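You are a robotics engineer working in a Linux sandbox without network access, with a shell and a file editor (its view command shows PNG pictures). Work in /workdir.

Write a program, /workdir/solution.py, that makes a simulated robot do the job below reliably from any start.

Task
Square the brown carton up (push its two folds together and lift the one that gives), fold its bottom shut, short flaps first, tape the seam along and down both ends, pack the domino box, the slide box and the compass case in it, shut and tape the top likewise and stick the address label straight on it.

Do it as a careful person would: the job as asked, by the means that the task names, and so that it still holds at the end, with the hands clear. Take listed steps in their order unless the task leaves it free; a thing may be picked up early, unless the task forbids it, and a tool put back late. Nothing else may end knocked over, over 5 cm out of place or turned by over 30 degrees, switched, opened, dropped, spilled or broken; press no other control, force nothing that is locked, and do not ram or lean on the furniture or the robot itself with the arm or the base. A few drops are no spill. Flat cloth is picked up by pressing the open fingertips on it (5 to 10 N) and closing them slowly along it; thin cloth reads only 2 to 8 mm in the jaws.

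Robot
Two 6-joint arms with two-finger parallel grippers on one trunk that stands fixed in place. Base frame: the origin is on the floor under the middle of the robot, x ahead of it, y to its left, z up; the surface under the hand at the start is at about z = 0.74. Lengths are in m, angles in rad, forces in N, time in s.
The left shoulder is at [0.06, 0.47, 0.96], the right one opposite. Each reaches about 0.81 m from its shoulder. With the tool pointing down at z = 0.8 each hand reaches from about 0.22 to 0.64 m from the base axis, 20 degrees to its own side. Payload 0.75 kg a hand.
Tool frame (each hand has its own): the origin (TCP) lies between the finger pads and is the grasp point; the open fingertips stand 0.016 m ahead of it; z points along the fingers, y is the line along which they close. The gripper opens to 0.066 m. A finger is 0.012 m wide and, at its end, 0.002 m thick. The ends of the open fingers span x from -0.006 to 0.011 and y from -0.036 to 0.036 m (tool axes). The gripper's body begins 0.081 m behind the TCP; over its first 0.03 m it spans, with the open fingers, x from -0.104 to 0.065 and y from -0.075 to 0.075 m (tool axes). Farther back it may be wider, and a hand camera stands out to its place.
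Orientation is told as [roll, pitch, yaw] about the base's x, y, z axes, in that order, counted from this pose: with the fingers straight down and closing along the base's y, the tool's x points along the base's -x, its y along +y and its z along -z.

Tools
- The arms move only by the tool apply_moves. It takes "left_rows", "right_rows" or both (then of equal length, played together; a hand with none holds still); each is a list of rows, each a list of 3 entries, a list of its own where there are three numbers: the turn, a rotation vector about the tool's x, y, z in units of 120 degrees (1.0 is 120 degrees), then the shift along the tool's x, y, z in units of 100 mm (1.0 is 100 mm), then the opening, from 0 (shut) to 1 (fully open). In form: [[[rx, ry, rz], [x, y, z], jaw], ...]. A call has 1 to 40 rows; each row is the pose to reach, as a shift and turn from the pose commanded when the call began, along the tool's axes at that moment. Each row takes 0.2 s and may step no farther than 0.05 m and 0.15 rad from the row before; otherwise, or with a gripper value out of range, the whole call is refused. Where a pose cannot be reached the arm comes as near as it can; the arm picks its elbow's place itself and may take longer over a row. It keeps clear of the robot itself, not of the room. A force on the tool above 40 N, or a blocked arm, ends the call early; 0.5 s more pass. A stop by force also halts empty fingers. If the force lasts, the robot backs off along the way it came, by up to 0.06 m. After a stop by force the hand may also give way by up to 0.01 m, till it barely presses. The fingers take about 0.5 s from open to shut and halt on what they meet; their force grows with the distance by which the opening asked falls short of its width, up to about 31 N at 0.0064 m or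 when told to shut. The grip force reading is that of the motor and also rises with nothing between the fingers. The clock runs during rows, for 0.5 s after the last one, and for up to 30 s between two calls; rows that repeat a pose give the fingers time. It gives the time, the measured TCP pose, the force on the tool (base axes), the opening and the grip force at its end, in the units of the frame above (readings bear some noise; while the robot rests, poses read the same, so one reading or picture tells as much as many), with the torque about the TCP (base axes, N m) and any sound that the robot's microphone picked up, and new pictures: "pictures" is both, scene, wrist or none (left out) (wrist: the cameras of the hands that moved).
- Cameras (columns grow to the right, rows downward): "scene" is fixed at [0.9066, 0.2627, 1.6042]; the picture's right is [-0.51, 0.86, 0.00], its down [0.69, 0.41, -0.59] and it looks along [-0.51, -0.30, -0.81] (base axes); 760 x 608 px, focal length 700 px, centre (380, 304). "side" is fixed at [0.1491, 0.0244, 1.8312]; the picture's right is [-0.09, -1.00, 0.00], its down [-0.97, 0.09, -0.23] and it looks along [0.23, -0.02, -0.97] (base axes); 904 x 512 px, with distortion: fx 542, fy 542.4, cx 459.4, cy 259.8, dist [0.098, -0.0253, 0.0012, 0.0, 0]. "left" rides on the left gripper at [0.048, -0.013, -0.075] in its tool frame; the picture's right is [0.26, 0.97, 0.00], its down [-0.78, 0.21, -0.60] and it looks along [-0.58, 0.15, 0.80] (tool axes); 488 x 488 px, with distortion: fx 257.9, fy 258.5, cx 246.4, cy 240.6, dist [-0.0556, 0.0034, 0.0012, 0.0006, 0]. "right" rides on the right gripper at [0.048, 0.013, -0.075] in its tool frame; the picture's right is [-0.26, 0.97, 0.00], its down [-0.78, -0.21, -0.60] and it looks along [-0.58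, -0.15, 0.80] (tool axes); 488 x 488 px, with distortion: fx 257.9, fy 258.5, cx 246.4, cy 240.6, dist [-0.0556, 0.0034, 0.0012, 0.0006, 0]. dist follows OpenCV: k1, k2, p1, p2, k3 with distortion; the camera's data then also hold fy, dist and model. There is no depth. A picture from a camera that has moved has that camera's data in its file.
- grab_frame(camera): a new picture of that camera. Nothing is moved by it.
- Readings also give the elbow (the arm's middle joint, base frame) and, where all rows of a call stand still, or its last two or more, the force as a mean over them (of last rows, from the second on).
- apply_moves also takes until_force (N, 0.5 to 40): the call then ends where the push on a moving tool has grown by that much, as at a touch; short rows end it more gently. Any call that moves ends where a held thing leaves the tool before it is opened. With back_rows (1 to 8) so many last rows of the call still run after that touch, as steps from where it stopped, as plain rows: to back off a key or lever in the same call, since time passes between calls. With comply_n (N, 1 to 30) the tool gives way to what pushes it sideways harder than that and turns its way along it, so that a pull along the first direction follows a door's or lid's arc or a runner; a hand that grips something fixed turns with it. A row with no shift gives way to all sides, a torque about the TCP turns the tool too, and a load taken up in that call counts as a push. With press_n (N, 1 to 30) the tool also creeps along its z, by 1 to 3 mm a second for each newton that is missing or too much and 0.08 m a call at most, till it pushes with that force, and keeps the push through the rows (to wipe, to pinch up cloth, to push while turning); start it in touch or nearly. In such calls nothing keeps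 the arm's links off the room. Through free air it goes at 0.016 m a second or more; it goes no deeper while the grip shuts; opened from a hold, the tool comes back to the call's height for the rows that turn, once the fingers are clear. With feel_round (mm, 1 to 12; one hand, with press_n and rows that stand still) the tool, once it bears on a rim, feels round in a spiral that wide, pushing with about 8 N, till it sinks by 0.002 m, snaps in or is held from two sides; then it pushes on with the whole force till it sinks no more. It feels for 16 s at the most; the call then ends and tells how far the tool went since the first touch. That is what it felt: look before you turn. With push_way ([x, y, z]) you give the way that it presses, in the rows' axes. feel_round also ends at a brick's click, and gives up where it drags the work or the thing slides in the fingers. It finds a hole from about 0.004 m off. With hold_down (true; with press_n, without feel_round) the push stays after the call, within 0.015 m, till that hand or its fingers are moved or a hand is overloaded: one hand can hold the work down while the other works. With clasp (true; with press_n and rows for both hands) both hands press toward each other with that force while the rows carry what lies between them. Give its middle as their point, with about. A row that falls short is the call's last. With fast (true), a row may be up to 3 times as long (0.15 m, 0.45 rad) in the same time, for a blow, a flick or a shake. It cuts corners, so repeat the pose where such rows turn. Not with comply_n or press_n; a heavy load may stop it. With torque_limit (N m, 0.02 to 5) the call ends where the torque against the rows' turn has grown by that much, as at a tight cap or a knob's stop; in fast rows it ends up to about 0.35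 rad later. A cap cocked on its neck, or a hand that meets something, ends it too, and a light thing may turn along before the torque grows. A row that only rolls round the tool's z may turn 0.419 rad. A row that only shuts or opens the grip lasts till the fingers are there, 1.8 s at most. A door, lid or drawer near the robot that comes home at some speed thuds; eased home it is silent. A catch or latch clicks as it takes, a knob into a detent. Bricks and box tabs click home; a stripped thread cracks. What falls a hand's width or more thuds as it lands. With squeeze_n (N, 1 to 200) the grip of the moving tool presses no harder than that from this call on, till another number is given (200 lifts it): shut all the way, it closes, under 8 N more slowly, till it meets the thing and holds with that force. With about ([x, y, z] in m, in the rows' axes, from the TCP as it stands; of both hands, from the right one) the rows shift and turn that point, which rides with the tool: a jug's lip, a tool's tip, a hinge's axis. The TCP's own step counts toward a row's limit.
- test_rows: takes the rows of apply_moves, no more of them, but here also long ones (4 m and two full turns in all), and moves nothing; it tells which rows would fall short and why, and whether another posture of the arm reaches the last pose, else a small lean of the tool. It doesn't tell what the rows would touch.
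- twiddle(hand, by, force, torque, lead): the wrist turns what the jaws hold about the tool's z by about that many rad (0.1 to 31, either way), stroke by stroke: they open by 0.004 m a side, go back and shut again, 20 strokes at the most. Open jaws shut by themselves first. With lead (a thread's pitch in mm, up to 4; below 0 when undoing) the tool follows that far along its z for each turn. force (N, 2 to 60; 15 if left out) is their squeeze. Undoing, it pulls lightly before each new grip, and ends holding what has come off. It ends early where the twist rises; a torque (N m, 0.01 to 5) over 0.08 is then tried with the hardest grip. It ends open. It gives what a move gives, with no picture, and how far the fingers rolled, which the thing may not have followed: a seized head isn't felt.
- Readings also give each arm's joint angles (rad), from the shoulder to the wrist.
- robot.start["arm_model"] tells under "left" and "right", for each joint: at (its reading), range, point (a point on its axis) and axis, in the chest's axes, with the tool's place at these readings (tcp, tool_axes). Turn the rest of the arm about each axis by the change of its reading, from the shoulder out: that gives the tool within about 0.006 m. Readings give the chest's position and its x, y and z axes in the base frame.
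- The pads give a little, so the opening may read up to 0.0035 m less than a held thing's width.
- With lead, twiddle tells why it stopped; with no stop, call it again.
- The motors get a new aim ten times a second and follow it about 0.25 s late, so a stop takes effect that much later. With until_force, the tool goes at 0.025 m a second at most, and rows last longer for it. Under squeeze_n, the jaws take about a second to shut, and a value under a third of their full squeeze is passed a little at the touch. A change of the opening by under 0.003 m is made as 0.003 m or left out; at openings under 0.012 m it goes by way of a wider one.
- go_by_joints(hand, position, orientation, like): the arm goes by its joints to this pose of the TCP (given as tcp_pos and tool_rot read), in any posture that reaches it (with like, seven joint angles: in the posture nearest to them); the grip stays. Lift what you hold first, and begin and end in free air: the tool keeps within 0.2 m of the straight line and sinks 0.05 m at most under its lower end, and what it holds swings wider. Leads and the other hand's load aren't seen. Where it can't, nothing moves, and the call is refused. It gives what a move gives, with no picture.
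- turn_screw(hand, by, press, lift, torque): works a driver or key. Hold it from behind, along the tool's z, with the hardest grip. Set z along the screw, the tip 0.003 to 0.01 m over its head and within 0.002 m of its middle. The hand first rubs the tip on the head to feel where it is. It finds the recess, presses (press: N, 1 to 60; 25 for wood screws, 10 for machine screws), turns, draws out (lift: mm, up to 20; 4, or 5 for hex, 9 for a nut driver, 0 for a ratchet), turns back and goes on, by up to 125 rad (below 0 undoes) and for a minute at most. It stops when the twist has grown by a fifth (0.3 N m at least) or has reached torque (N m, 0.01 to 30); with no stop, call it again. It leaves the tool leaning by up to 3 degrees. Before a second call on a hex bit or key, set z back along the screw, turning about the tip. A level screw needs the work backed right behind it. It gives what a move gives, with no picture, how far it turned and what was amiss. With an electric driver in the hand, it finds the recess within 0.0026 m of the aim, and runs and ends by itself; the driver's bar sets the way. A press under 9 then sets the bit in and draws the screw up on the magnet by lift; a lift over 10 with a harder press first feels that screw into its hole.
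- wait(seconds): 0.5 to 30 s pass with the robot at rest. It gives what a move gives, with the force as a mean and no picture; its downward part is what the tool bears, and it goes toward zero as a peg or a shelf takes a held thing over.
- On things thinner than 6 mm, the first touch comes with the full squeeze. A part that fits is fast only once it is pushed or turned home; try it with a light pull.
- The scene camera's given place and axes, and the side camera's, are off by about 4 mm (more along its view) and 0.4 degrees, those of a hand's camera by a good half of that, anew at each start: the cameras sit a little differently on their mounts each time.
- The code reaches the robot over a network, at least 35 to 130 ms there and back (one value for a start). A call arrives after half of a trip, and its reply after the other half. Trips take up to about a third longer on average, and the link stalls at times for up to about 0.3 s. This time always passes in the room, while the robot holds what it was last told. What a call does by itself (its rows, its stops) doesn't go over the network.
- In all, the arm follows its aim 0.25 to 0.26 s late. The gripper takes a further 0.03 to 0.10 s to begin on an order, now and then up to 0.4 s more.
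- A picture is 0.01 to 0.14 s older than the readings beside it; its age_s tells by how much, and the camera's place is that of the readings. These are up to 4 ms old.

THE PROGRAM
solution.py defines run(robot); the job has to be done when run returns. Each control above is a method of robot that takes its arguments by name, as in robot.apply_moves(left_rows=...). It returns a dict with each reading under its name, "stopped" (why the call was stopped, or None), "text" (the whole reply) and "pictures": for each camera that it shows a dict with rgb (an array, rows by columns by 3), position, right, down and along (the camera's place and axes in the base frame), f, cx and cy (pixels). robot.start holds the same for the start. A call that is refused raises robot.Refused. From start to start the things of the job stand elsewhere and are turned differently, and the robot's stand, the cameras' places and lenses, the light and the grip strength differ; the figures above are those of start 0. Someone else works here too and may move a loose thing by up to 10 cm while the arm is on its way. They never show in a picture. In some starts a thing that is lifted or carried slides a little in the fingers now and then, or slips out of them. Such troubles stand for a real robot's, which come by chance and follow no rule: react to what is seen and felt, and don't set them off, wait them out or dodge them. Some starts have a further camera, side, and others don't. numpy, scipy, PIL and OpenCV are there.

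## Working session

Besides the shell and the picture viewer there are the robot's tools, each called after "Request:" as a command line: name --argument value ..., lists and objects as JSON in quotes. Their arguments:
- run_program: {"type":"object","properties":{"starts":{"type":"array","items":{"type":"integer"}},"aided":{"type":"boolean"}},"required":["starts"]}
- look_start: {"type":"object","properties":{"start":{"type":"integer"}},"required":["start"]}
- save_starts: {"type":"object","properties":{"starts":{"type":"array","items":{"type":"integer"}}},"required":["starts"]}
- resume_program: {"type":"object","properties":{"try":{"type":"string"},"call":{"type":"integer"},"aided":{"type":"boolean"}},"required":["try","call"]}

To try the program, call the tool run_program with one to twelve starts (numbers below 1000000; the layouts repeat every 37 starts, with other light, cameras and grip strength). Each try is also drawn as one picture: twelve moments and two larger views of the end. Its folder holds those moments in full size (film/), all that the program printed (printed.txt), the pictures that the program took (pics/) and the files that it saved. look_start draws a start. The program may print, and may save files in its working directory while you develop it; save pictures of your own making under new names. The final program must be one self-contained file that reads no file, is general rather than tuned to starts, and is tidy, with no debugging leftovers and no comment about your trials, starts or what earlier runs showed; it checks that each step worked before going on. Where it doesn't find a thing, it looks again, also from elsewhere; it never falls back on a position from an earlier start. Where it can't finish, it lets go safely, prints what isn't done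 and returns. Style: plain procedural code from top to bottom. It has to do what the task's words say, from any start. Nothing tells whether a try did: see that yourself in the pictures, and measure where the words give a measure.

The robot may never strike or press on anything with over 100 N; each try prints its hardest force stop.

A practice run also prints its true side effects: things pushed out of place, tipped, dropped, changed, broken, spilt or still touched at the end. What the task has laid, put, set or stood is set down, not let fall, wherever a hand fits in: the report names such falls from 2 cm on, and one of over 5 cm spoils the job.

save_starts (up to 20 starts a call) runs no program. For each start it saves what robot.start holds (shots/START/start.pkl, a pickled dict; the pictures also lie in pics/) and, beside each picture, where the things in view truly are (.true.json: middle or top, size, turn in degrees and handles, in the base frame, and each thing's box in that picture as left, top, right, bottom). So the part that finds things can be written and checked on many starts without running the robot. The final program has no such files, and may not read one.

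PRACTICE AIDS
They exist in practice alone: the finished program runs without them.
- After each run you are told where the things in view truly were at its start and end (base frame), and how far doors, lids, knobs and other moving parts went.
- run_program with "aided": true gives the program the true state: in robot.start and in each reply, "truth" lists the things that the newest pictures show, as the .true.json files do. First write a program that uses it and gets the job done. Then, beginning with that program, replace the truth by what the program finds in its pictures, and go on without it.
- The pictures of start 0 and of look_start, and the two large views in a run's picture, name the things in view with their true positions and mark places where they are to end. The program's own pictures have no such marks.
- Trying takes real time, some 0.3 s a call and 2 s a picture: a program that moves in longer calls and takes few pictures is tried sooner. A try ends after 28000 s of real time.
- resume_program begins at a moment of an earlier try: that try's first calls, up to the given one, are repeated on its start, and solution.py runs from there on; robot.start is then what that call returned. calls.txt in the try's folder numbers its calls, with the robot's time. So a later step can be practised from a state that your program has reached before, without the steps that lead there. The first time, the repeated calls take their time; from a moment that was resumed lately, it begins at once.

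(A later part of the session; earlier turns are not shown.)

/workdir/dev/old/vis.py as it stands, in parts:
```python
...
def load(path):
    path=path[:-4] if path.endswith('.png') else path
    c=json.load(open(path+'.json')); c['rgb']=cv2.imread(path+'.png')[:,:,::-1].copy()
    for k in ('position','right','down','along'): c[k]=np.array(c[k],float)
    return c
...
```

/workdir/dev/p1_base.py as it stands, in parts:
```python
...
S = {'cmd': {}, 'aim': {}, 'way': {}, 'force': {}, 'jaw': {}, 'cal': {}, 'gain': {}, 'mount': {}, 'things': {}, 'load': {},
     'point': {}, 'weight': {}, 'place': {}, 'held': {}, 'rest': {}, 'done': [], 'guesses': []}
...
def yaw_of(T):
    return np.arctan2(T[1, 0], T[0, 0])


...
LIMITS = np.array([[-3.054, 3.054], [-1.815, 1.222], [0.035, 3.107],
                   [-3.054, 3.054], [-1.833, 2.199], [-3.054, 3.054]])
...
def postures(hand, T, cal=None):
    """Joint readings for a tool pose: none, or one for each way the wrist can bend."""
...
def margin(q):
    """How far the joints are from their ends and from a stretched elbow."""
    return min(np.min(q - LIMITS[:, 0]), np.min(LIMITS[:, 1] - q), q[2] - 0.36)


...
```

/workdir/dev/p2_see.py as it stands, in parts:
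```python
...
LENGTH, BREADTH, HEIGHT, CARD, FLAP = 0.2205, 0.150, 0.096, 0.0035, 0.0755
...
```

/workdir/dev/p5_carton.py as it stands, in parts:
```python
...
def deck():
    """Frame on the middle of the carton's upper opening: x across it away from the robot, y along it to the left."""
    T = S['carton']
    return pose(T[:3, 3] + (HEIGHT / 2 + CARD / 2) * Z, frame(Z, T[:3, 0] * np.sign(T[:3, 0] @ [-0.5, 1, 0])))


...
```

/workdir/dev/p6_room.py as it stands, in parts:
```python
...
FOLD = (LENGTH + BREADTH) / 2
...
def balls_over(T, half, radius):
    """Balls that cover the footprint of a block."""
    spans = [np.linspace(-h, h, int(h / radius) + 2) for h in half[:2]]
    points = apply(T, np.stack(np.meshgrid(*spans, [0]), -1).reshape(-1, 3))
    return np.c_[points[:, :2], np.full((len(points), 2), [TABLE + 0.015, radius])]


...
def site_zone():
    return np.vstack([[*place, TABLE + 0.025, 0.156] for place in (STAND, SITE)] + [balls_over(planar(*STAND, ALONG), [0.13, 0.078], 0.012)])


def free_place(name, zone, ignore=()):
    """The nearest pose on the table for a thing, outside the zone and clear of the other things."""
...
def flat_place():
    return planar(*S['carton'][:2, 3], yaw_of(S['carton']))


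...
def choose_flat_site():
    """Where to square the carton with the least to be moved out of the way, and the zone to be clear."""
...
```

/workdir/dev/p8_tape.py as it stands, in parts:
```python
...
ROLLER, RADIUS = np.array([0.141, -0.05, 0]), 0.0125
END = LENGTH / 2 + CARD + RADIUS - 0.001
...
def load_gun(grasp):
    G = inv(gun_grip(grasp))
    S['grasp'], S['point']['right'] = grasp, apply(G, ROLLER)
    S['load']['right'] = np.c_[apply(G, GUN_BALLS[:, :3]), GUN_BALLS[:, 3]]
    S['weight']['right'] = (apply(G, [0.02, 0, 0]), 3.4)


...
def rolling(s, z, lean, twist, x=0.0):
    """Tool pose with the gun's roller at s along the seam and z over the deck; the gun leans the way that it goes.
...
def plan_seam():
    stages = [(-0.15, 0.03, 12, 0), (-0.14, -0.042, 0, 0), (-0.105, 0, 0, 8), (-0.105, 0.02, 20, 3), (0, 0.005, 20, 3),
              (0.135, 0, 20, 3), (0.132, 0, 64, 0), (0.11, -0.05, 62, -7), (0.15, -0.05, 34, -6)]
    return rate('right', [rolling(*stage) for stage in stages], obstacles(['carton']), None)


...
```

```bash
cd /workdir/runs; for r in 082_start22 085_start22; do echo $r; awk '/MARK near/{n++} n==1 && !d {print} /CUT/{if(n==1)d=1}' $r/log.txt | cut -c1-110 | sed 's/  */ /g; s/tilt [0-9]*//' | head -8; grep -m3 "  GUN" $r/log.txt | cut -c1-120;  grep -A4 -m1 "MARK wall" $r/log.txt | cut -c1-120; done; grep -n -i "squeeze" 085_start22/calls.txt | sed -n 1,8p | cut -c1-200; head -3 085_start22/calls.txt | cut -c1-200
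```

```text
082_start22
== MARK near 334
 133 -13 64 0.9 F0.0 [ -3 137 -16] tw 0.9 p 0.6  F [ 4 5 -5] w21.7 
 125 -13 63 0.9 F-3.0 [ -4 127 -17] tw -0.3 p 0.5  F [ 6 6 -5] w21.7 
 125 -13 62 -2.0 F-6.0 [-10 126 -18] tw -3.0 p -1.7  F [ 6 10 -5] w22.3 rip
 125 -14 62 -5.5 F-6.0 [-15 127 -19] tw -7.2 p -5.6  F [ 5 10 -4] w23.4 rip
 125 -28 62 -5.5 F-6.0 [-14 127 -30] tw -7.2 p -5.9  F [ 1 5 -2] w23.4 
 125 -38 60 -5.5 F-6.5 [-13 127 -40] tw -7.5 p -5.5  F [ 4 10 -5] w23.4 rip
 125 -48 60 -5.5 F-6.5 [-13 127 -49] tw -7.6 p -5.7  F [ 0 6 -2] w23.4 
  GUN [-63 -18 -10] [46.8 -0.3 -0.5] at [ -87 -401  -83] true [ -87 -399  -83] lean 38 F [-3  2 -5] w21.7 44/66 38/49 13
  GUN [-65 -17 -13] [47.7  1.   0.3] at [   0 -150   27] true [   1 -146   29] lean 12 F [ 1  0 -3] w21.7 19/51 95/143 5
  GUN [-69 -17 -10] [47.2  0.9  0.1] at [  0 127   6] true [ -1 132   5] lean 66 F [-4 -4 -4] w21.7 56/101 107/138 82/16
== MARK wall 296
   -138  -40  0  0.0 F0.0 [  -1 -138  -37] tw 0.4 p 0.1 tilt 90 F [ 0 -1 -2] w21.7 
   -125  -40  0  4.0 F4.0 [  -1 -125  -40] tw 3.9 p 0.3 tilt 90 F [ 5 -8 -3] w22.2 rip
   -125  -27  0  5.0 F5.0 [   0 -126  -28] tw 7.1 p 0.2 tilt 90 F [-6 -1 -8] w23.1 rip
   -125   -1  0  5.0 F5.0 [   0 -125    1] tw 7.2 p -0.1 tilt 90 F [-7 -1 -5] w23.1 rip
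085_start22
== MARK near 338
 133 -13 64 -0.1 F0.0 [ 0 137 -17] tw -0.3 p 0.9  F [-4 -3 -4] w21.6 
 125 -13 63 -0.1 F-3.0 [ -5 127 -28] tw -4.1 p 0.3  F [ 6 6 -6] w21.8 
 125 -13 62 -2.0 F-6.0 [ -8 127 -28] tw -5.5 p -0.9  F [ 6 9 -6] w22.1 rip
 125 -14 62 -5.5 F-6.0 [-18 128 -26] tw -6.3 p -6.6  F [ 5 9 -6] w22.4 
 125 -28 62 -5.5 F-6.0 [-25 129 -32] tw -7.1 p -9.0  F [ 1 8 -3] w22.6 
 125 -38 60 -5.5 F-6.5 [-32 130 -41] tw -6.9 p -10.7  F [ 4 11 -4] w22.6 
 125 -48 60 -5.5 F-6.5 [-31 130 -51] tw -7.3 p -10.3  F [ 1 7 -2] w22.6 
  GUN [-66 -20 -12] [45.6 -0.5  0.1] at [ -83 -384  -89] true [ -80 -386  -82] lean 39 F [-3  3 -6] w21.6 57/69 16/46 76
  GUN [-64 -19 -16] [44.6 -0.   0.4] at [ -11 -149   30] true [  -7 -148   29] lean 12 F [ 0  0 -3] w21.6 12/47 111/142 
  GUN [-68 -18 -16] [45.4 -0.1  0.2] at [  2 129   2] true [  3 132  -1] lean 65 F [-3 -3 -4] w21.6 48/98 108/140 61/132
== MARK wall 300
   -138  -40  0  0.0 F0.0 [   4 -139  -39] tw 0.4 p 1.6 tilt 90 F [ 0  0 -2] w21.6 
   -125  -40  0  4.0 F4.0 [   3 -125  -44] tw 5.7 p 1.2 tilt 90 F [ 6 -9 -2] w22.0 rip
   -125  -27  0  5.0 F5.0 [   3 -125  -30] tw 6.1 p 1.2 tilt 90 F [-6 -1 -7] w22.2 rip
   -125   -1  0  5.0 F5.0 [   4 -126   -4] tw 6.5 p 1.3 tilt 90 F [-5 -3 -6] w22.2 rip
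1 0.9 s go_by_joints
2 1.7 s go_by_joints
3 3.4 s apply_moves
```

```bash
cd /workdir/dev; cat > /tmp/seam.py <<'EOF'
exec(open('/workdir/dev/sim.py').read())
for run in ('085_start4','085_start22'):
  S.update(pickle.load(open('/workdir/runs/%s/mark_7.pkl'%run,'rb'))); print(run,np.round(S['carton'][:3,3],3),np.degrees(yaw_of(deck())),np.degrees(S['cal']['right'][:6]).round(1))
  for sw in (44,47,50,53):
    load_gun(np.array([-0.068,-0.017,-0.010,np.radians(sw),0,0]))
    m,p=plan_seam(); out=[]
    for st in [(-0.138,-0.04,0,0),(-END,-0.04,0,4),(-END,-0.001,0,5),(-END,-0.001,0,8),(-END-0.002,0.012,6,2.5),(0.134,RADIUS,20,3),(0.133,0.004,64,-1),(END,-0.048,60,-6),(END+0.008,-0.04,21,-5)]:
        q=max(postures('right',rolling(*st)),key=lambda q:q[4],default=None)
        out.append('-' if q is None else '%.2f(%d)'%(margin(q),np.argmin(np.r_[np.minimum(q-LIMITS[:,0],LIMITS[:,1]-q),q[2]-0.36])))
    print(sw,round(m,2),*out)
EOF
python3 /tmp/seam.py
```

```text
085_start4 [ 0.376 -0.02   0.863] 68.69067869307746 [-0.1 -0.3  0.1  0.8 -1.5  0.1]
44 0.47 0.55(6) 0.56(6) 0.34(6) 0.30(6) 0.48(6) 0.96(6) 0.64(1) 0.66(1) 1.05(1)
47 0.36 0.46(6) 0.47(6) 0.20(6) 0.13(6) 0.37(6) 0.90(6) 0.61(1) 0.64(1) 1.02(1)
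50 0.18 0.35(6) 0.37(6) -0.05(6) - 0.25(6) 0.82(6) 0.58(1) 0.61(1) 1.00(1)
53 -inf 0.22(6) 0.24(6) - - 0.05(6) 0.75(6) 0.54(1) 0.58(1) 0.97(1)
085_start22 [ 0.377 -0.021  0.864] 68.01673537710023 [-0.4 -1.  -0.2  0.7  0.5 -2.2]
44 0.47 0.60(6) 0.61(6) 0.41(6) 0.37(6) 0.53(6) 0.96(6) 0.61(1) 0.64(1) 1.03(1)
47 0.43 0.51(6) 0.53(6) 0.28(6) 0.23(6) 0.43(6) 0.90(6) 0.58(1) 0.61(1) 1.01(1)
50 0.28 0.42(6) 0.43(6) 0.11(6) 0.01(6) 0.31(6) 0.83(6) 0.54(1) 0.58(1) 0.99(1)
53 -inf 0.30(6) 0.32(6) - - 0.16(6) 0.75(6) 0.50(1) 0.55(1) 0.96(1)
```

```bash
cd /workdir/runs; awk '/STEP 2/{f=1} f' 085_start10/log.txt | grep -v "flap [0-9]\|  T " | cut -c1-200 | sed 's/  */ /g' | head -60
```

```text
STEP 2 making room done t=136 real 44 
== MARK 3 91
 enter left slide_flat 0.46 0
 enter right slide_flat 0.22 5
 FIT [0.372 0.032 0.746] yaw -82 2,0,0,0,0,0,0,0,0 0.81 109/124 114/131 49/56 54/69 err [-6 -5 -1] dev [1 1 1]
 FIT [0.456 0.087 0.746] yaw -81 2,0,0,0,0,0,0,0,0 0.78 90/106 118/142 50/68 59/73 err [-6 -5 0] dev [1 1 1]
 enter left square_up 0.26 0
 enter right square_up 0.3 0
 FIT [0.455 0.087 0.747] yaw -81 2,0,0,0,0,0,0,0,0 0.81 147/167 149/166 8/23 9/12 err [-7 -6 0] dev [1 1 1]
 folds 2 3 [-187. 6.8] [183.7 10.9] slack -1.8
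 C [0.451, 0.166, 0.742] yaw -82.0 tilt 0 corner 2 2 bottom ?,0,0,0 top ?,-0,0,0
 folds 2 17 [-155.9 9.6] [120.5 16.1] slack -95.2
 C [0.449, 0.143, 0.742] yaw -78.0 tilt 0 corner 2 2 bottom 0,0,0,0 top ?,-0,0,0
 FIT [0.458 0.059 0.746] yaw -75 2,2,-0,-0,0,0,0,-1,-0 0.85 136/145 121/135 98/111 92/116 err [-6 -5 0] dev [0 0 2]
 enter left slide_flat 0.47 2
 enter right slide_flat 0.33 6
 FIT [0.457 0.058 0.746] yaw -74 2,2,-0,-0,0,0,0,-1,-0 0.80 102/121 140/155 44/57 15/22 err [-7 -6 0] dev [1 0 2]
 FIT [0.454 0.092 0.747] yaw -84 2,2,-0,-0,0,0,0,-1,-0 0.83 104/123 143/157 47/56 22/26 err [-6 -6 1] dev [1 0 2]
 enter left square_up 0.38 0
 enter right square_up 0.32 0
 FIT [0.454 0.092 0.747] yaw -84 2,2,-0,-0,0,0,0,-1,-0 0.83 156/174 160/174 9/23 9/13 err [-7 -6 1] dev [1 0 2]
#162 t=214 | l [0.431 0.297 0.758] e[-9 0 8] r[-1.1 1.4 -0.1] F[-3 3 10] w6.5 g0 STOP stopped in row 1 (left hand): the force on the tool passed its limit at 44 N (the readings are from after the
TROUBLE 0 stopped in row 1 (left hand): the force on the tool passed its limit at 44 N (the readings @ square_up:1661 settle:952 #163
 C [0.452, 0.173, 0.742] yaw -84.0 tilt 0 corner 2 2 bottom ?,0,0,0 top ?,-0,0,0
 FIT [0.454 0.093 0.746] yaw -84 2,5,0,0,0,0,9,-1,0 0.82 134/164 155/163 103/121 92/119 err [-6 -6 0] dev [1 1 3]
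 THING slide box [0.333 0.313] 170 err [-4.4 -5.6] 1.0 spread [0.4 0.5] 50/65 39/56 31/31 0/0
 enter left square_up 0.41 0
 enter right square_up 0.34 0
 FIT [0.454 0.092 0.746] yaw -84 2,5,0,0,0,0,9,-1,0 0.81 161/188 168/184 10/25 10/13 err [-6 -6 1] dev [1 0 5]
 folds 2 3 [-187.1 7.5] [183.4 8.7] slack -1.9
 C [0.452, 0.173, 0.742] yaw -83.0 tilt 0 corner 2 2 bottom ?,0,0,0 top 0,-0,0,0
 folds 2 17 [-185.9 7.9] [182.8 10.8] slack -3.7
 C [0.453, 0.173, 0.742] yaw -83.0 tilt 0 corner 2 2 bottom ?,0,0,0 top 0,-0,0,0
 folds 12.0 17 [-180.7 9.6] [178.3 27.6] slack -11.1
 C [0.449, 0.176, 0.745] yaw -83.0 tilt 2 corner 4 4 bottom ?,0,0,0 top 0,-0,0,0
 folds 28.0 15 [-182.9 9.9] [172.6 68.4] slack -1.6
 C [0.451, 0.179, 0.759] yaw -83.0 tilt 9 corner 2 2 bottom ?,0,0,0 top 0,-0,0,0
 folds 45.0 10 [-139.4 11.9] [202.7 108.8] slack 10.7
 C [0.465, 0.143, 0.771] yaw -85.0 tilt 16 corner 2 2 bottom 0,0,0,0 top 0,-0,?,0
 folds 65.0 7 [-81.8 12.6] [250. 139.1] slack 38.8
 C [0.482, 0.089, 0.78] yaw -86.0 tilt 21 corner 2 2 bottom 0,0,0,0 top 0,-0,?,0
#214 t=276 | l [0.488 0.152 0.765] e[35 36 9] r[ 6.7 -0.1 4.6] F[-1 0 -1] w0.0 g23 | r [ 0.517 -0.186 0.91 ] e[ 37 -70 2] r[-1.6 -1.8 -4.2] F[4 2 0] w9.7 g0 STOP stopped in row 12 (right hand): the ar
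TROUBLE 1 stopped in row 12 (right hand): the arm was blocked (hand on something outside); the comma @ square_up:1662 open_folds:1632 press:1619 #216
 C [0.5, 0.048, 0.759] yaw -84.0 tilt 9 corner 2 2 bottom -0,-0,?,0 top 0,-0,?,-0
 FIT [0.488 0.1 0.747] yaw -81 -0,10,3,-3,0,-1,11,0,-0 0.18 34/149 19/129 16/106 22/99 err [-19 123 -26] dev [ 7 6 19]
 FIT [ 0.504 -0.029 0.75 ] yaw -84 8,10,0,-6,-3,1,8,-8,-2 0.55 87/136 57/95 39/98 58/87 err [ -3 -6 -22] dev [ 1 2 22]
 FIT [ 0.505 -0.029 0.749] yaw -84 8,8,0,-7,-3,1,0,-8,-2 0.56 89/131 58/89 40/103 57/89 err [ -2 -6 -23] dev [ 1 2 21]
 FIT [ 0.499 -0.028 0.773] yaw -84 18,11,0,-1,8,-2,3,-2,6 0.46 89/137 56/102 34/99 28/94 err [-8 -5 -2] dev [ 2 2 17]
 FIT [ 0.496 -0.016 0.791] yaw -85 38,15,-1,1,4,0,-3,3,2 0.29 37/116 33/109 37/107 29/115 err [-11 6 16] dev [ 3 15 32]
 FIT [ 0.464 -0.003 0.807] yaw -80 57,0,2,-0,-0,0,1,8,-1 0.14 28/132 7/79 16/99 5/78 err [-43 20 31] dev [ 8 39 49]
 FIT [0.496 0.026 0.817] yaw -84 78,11,0,-0,2,0,1,-4,4 0.23 39/121 20/116 35/117 15/102 err [-11 48 44] dev [ 7 58 62]
 FIT [0.454 0.002 0.817] yaw -84 112,0,1,-0,2,0,-2,1,3 0.13 20/112 10/112 17/112 12/105 err [-53 24 42] dev [ 11 102 56]
 THING slide box [0.333 0.314] 170 err [-4.4 -5.5] 1.2 spread [0.4 0.5] 48/65 48/56 29/30 0/0
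 enter left square_up 0.46 0
 enter right square_up -0.44 0
 FIT [ 0.503 -0.028 0.751] yaw -84 9,8,0,-7,-3,1,0,-8,-2 0.64 98/140 88/117 6/21 1/3 err [ -4 -6 -23] dev [ 1 2 20]
TROUBLE 2 a hand has come down on something @ square_up:1661 settle:948 #247
 C [0.512, 0.061, 0.764] yaw -86.0 tilt 8 corner 2 2 bottom -0,-0,?,0 top ?,-0,-2,-0
 FIT [ 0.513 -0.022 0.754] yaw -86 11,13,0,-5,-2,3,0,-6,-0 0.64 88/131 89/108 54/104 56/86 err [ -7 -6 -18] dev [ 1 2 21]
 FIT [ 0.513 -0.022 0.754] yaw -86 11,13,0,-5,-2,2,0,-10,-0 0.61 91/130 86/105 44/103 52/86 err [ -7 -6 -18] dev [ 2 2 21]
```

```bash
cd /workdir/dev; cat > /tmp/fp.py <<'EOF'
exec(open('/workdir/dev/sim.py').read())
S.update(pickle.load(open('/workdir/runs/085_start6/mark_2.pkl','rb')))
from scipy.spatial import HalfspaceIntersection
H=HalfspaceIntersection(S['table'],np.array([0.45,0.])); P=H.intersections; print(np.round(P[ConvexHull(P).vertices],2).tolist())
site_,zone=choose_flat_site(); zone=np.vstack([zone,site_zone()]); keep_off=balls_over(flat_place(), [FOLD, HEIGHT / 2 + FLAP], 0.012)
gun=S['place']['tape gun']; print(site_[:2,3],gun[:2,3],S['place']['compass case'][:2,3])
goal=free_place('tape gun', np.vstack([zone, keep_off]), ['compass case']); print(goal[:2,3])
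EOF
python3 /tmp/fp.py; ls /workdir/runs/085_start6/pics | head -3
```

```text
[[0.44, -0.42], [0.75, -0.38], [0.75, 0.55], [0.47, 0.68], [0.41, 0.68], [0.21, 0.56], [0.2, 0.55], [0.2, -0.36], [0.21, -0.38]]
[ 0.458 -0.   ] [ 0.4076 -0.2031] [ 0.4318 -0.3741]
[ 0.36 -0.3 ]
000_left.json
000_left.png
000_right.json
```

```bash
cd /workdir/runs; for d in 079_* 082_* 085_*; do echo -n "$d: "; grep -E "^  folds (2|12.0|28.0|28) " $d/log.txt | sed 's/  folds //; s/slack//; s/\[ */[/g; s/ *\]/]/g; s/\.0 / /' | tr -s ' ' | tr '\n' '|'; echo; done | cut -c1-330
```

```text
079_start1: 2 3 [-194.3 3.5] [176.5 10.5] -1.5|2 17 [-147.2 7.5] [137. 16.8] -88.0|2 3 [-194. 4.4] [178.3 9.3] -0.0|2 17 [-190.2 3.7] [179.7 10.1] -2.5|12 17 [-189.7 3.8] [179.1 31.1] -0.7|28 15 [-188.3 4.3] [162.5 77.8] -3.5|
079_start12: 2 3 [-193.2 2.8] [178.9 12.] -0.1|2 17 [-189.3 3.5] [181.9 11.8] -1.1|12 17 [-189.1 3.7] [181.1 33.2] 0.9|28 15 [-187.5 3.2] [165.3 78.7] -1.2|
079_start16: 2 3 [-191.1 3.3] [181.5 8.6] 0.2|2 17 [-189.1 4.2] [183. 8.6] -0.4|12 17 [-188.6 4.4] [181. 31.6] 0.1|28 15 [-188.4 3.7] [162.6 79.3] -2.8|
079_start17: 2 3 [-193.7 3.4] [174.2 10.4] -4.4|2 17 [-156.8 8.5] [126.2 13.] -89.3|2 3 [-193.4 3.3] [178.7 8.3] -0.3|2 17 [-190. 2.7] [181.7 8.] -0.7|12 17 [-189.3 2.9] [180.2 30.6] 0.0|28 15 [-187.4 4.9] [164.5 77.5] -2.5|
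079_start22: 2 3 [-192.4 3.5] [179.6 10.2] -0.4|2 17 [-190.3 3.1] [180.5 10.6] -1.6|12 17 [-190. 3.4] [178.1 34.8] -1.1|28 15 [-187.5 4.5] [161.8 82.] -4.1|
079_start3: 2 3 [-188.7 3.9] [182.6 8.5] -1.1|2 17 [-188.2 3.9] [183.2 8.] -1.1|12 17 [-188.1 4.1] [181.1 32.3] -0.2|28 15 [-187.7 4.5] [163.8 78.6] -2.7|
079_start5: 2 3 [-193.1 4.] [178.8 9.8] -0.4|2 17 [-190.4 3.6] [180.4 10.7] -1.6|12 17 [-189.7 3.6] [178.7 32.2] -1.0|28 15 [-187.7 5.2] [162. 80.4] -4.3|
079_start7: 2 3 [-192.3 4.1] [178.5 10.4] -1.6|2 17 [-188.7 4.4] [180.5 10.4] -3.2|12 17 [-156. 9.9] [125.6 39.6] -87.3|28 15 [-159.7 11.] [117.2 79.1] -76.7|2 8 [-172.6 3.5] [157. 12.1] -42.7|2 3 [-191.6 3.8] [178.7 8.9] -2.1|2 17 [-189.4 3.9] [179.8 8.6] -3.2|12 17 [-189.3 4.] [177.6 31.7] -2.6|28 15 [-186.6 4.4] [162.8 79.3] 
082_start1: 2 3 [-193.2 4.] [176.9 10.8] -2.3|2 17 [-144.8 8.] [137.4 17.1] -90.1|2 3 [-188.8 4.4] [181.9 8.7] -1.8|2 17 [-187.4 5.2] [182. 8.7] -3.0|12 17 [-187.4 4.9] [181.2 31.1] -0.9|28 15 [-185.9 5.9] [163. 79.4] -5.4|
082_start10: 2 3 [-192.1 2.6] [173.3 13.] -6.8|2 17 [-157.4 6.6] [120.8 16.6] -93.2|2 3 [-192.9 2.6] [173.9 13.1] -5.4|2 17 [-155.7 7.1] [119.9 18.1] -95.9|2 3 [-190.7 2.1] [181.7 10.] -0.0|2 17 [-189.4 2.3] [182.2 10.6] -0.7|12 17 [-188.6 2.5] [182.1 29.4] 1.1|28 15 [-188.9 3.9] [163.8 79.8] -1.1|
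082_start22: 2 3 [-192.5 3.3] [178.9 9.3] -1.0|2 17 [-190.9 3.4] [179.9 8.9] -1.7|12 17 [-190.1 3.5] [178.6 32.8] -0.7|28 15 [-187.7 4.5] [162.2 79.8] -4.1|
082_start25: 2 3 [-186.9 4.8] [183.3 7.8] -2.3|2 17 [-186.4 5.6] [182.7 7.9] -3.3|12 17 [-186.6 5.7] [180.5 31.1] -2.6|28 15 [-186.2 5.8] [162.9 78.7] -5.3|
082_start3: 2 3 [-194.6 3.4] [177. 8.8] -0.8|2 17 [-189.2 3.7] [181.8 8.1] -1.5|12 17 [-188.5 4.1] [180.2 31.8] -0.7|28 15 [-189. 4.1] [162.8 77.3] -2.6|
082_start30: 2 3 [-191.7 2.5] [180.5 9.1] -0.1|2 17 [-189.8 2.5] [181.9 9.1] -0.7|12 17 [-190. 2.4] [179.1 33.9] -0.1|28 15 [-187.7 4.6] [163.1 80.3] -2.9|
082_start34: 2 3 [-193. 2.8] [179.5 9.7] 0.2|2 17 [-189.8 2.9] [181.4 9.9] -1.2|12 17 [-189.6 3.1] [179.1 34.5] -0.4|28 15 [-187.6 4.] [163. 80.] -3.1|
082_start7: 2 3 [-192.2 4.6] [178.8 8.8] -1.4|2 17 [-188.4 5.1] [181.3 9.6] -2.7|12 17 [-187.7 5.5] [179.7 32.7] -2.1|28 15 [-187.5 4.7] [161.6 81.3] -4.5|
085_start10: 2 3 [-187. 6.8] [183.7 10.9] -1.8|2 17 [-155.9 9.6] [120.5 16.1] -95.2|2 3 [-187.1 7.5] [183.4 8.7] -1.9|2 17 [-185.9 7.9] [182.8 10.8] -3.7|12 17 [-180.7 9.6] [178.3 27.6] -11.1|28 15 [-182.9 9.9] [172.6 68.4] -1.6|
085_start14: 2 3 [-189.6 3.3] [183.2 10.5] 0.4|2 17 [-188. 4.2] [183.8 11.7] -0.6|12 17 [-188.3 4.2] [182.3 34.8] 1.3|28 15 [-190.6 3.7] [173.7 73.8] 9.1|28 22 [-133.6 9.6] [107.6 85.] -108.9|2 3 [-194.8 3.2] [178.4 8.9] 0.8|2 17 [-191.4 2.9] [180.5 10.1] -0.4|12 17 [-191.2 3.1] [178.1 33.2] -0.0|28 15 [-188.4 4.5] [163. 79.1] -
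085_start2: 2 3 [-192.9 3.8] [179.9 10.] 0.4|2 17 [-189.2 4.1] [181.8 9.7] -1.4|12 17 [-189.1 4.2] [179.6 32.9] -0.6|28 15 [-187.3 4.5] [164.1 78.4] -2.8|
085_start22: 2 3 [-192.5 4.1] [179.5 9.4] -0.3|2 17 [-190.5 4.] [180.7 9.1] -1.2|12 17 [-190.4 4.2] [178.2 33.5] -0.7|28 15 [-188.1 4.6] [163. 79.4] -2.9|
085_start25: 2 3 [-190.5 5.3] [177.3 10.9] -4.5|2 17 [-154.5 8.5] [130.2 16.] -87.0|2 3 [-188.2 4.6] [182.2 8.4] -2.0|2 17 [-187.3 5.2] [181.7 10.2] -3.4|12 17 [-186.4 5.3] [182.4 25.] -1.2|28 15 [-186.1 5.7] [164.6 76.2] -4.1|
085_start30: 2 3 [-193.4 2.5] [178.3 10.6] -0.6|2 17 [-149.5 7.4] [135.3 17.1] -87.4|2 3 [-190.9 2.3] [180.4 9.] -1.0|2 17 [-189.7 2.1] [181.3 9.6] -1.4|12 17 [-189.8 2.2] [178.8 33.8] -0.6|28 15 [-189.1 3.2] [162.1 79.1] -2.7|
085_start34: 2 3 [-193.3 2.7] [179.5 8.9] 0.4|2 17 [-190.2 3.7] [181.1 10.4] -1.0|12 17 [-189.8 3.8] [179.1 33.6] -0.5|28 15 [-187.3 5.1] [164.1 79.3] -2.8|
085_start4: 2 3 [-190.9 3.5] [181.3 11.] -0.1|2 17 [-187.2 4.] [182.2 12.1] -3.0|12 17 [-156.1 11.6] [129.3 39.5] -83.6|28 15 [-160.9 11.7] [121.3 77.5] -72.1|2 8 [-174.8 3.8] [159.9 10.5] -37.6|2 3 [-190.6 4.] [181.6 8.1] -0.2|2 17 [-188. 4.5] [183.3 7.6] -1.1|12 17 [-187.8 4.3] [180.6 33.7] -0.9|28 15 [-187.9 5.3] [164. 76.9] 
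085_start6: 
085_start8: 2 3 [-190.5 2.5] [180.4 8.5] -1.5|2 17 [-189. 2.9] [181.3 8.5] -2.1|12 17 [-189.1 3.1] [178.9 31.5] -1.3|28 15 [-188.7 3.2] [160.5 80.] -4.3|
```

```bash
cd /workdir/dev; wc -l p*.py dev_rt.py; ls /workdir/runs | tail -5; cat xs.py
```

```text
   340 p1_base.py
   376 p2_see.py
   124 p2t_things.py
   156 p3_plan.py
   153 p4_start.py
   135 p5_carton.py
   231 p6_room.py
   331 p7_fold.py
   311 p8_tape.py
   227 p9_job.py
   119 dev_rt.py
  2503 total
085_start4
085_start6
085_start8
086_start30
087_start30

VAR = dict(x=-0.02, force=4.5, widest=-5, radius=0.056)
def experiment(robot):
    LINK['quiet'] = 2
    find_carton((4,) + (6,) * 8)
    fold_first_flap()
    find_carton((4,) + (6,) * 8, flaps=True)
    near, far, right, left = upper_flaps()
    angles = (-28, 0, 20, 45, 70, 90, 108)
    def prepare():
        shorts = [[on_short('left', roll, a, 48, VAR['radius'], VAR['x']) for a in angles] for roll in (1, -1)]
        return [enter('left', shorts, around(left, left % 4), 0, 0.012, 14),
                enter('right', forked('right', -0.002, [40], VAR['widest']), obstacles(['carton']), 0.4, 0.008)]
    short, fork = meet_carton(prepare, (3,) + (8,) * 8)
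    move(right=fork[1], step=0.01)
    grip(right=0); peek()
    move(right=fork[2], step=0.006, angle=0.04); peek()
    u = unit((fork[2][:3, 3] - short[1][:3, 3]) * [1, 1, 0])
    for T, a in zip(short[1:], angles[1:]):
        f = VAR['force'] * np.interp(a, [0, 20, 45, 70, 90], [0.7, 1, 0.8, 0.4, 0]) * u
        move(left=T, step=0.006, forces={'left': f, 'right': -f})
        log('  SHORT', a, *[np.round(1000 * (tool(h) - aimed(h))[:3, 3]) for h in HANDS], *[np.round(LINK['last'][h + '_wrist_force']) for h in HANDS]); peek()
    look('scene')
```

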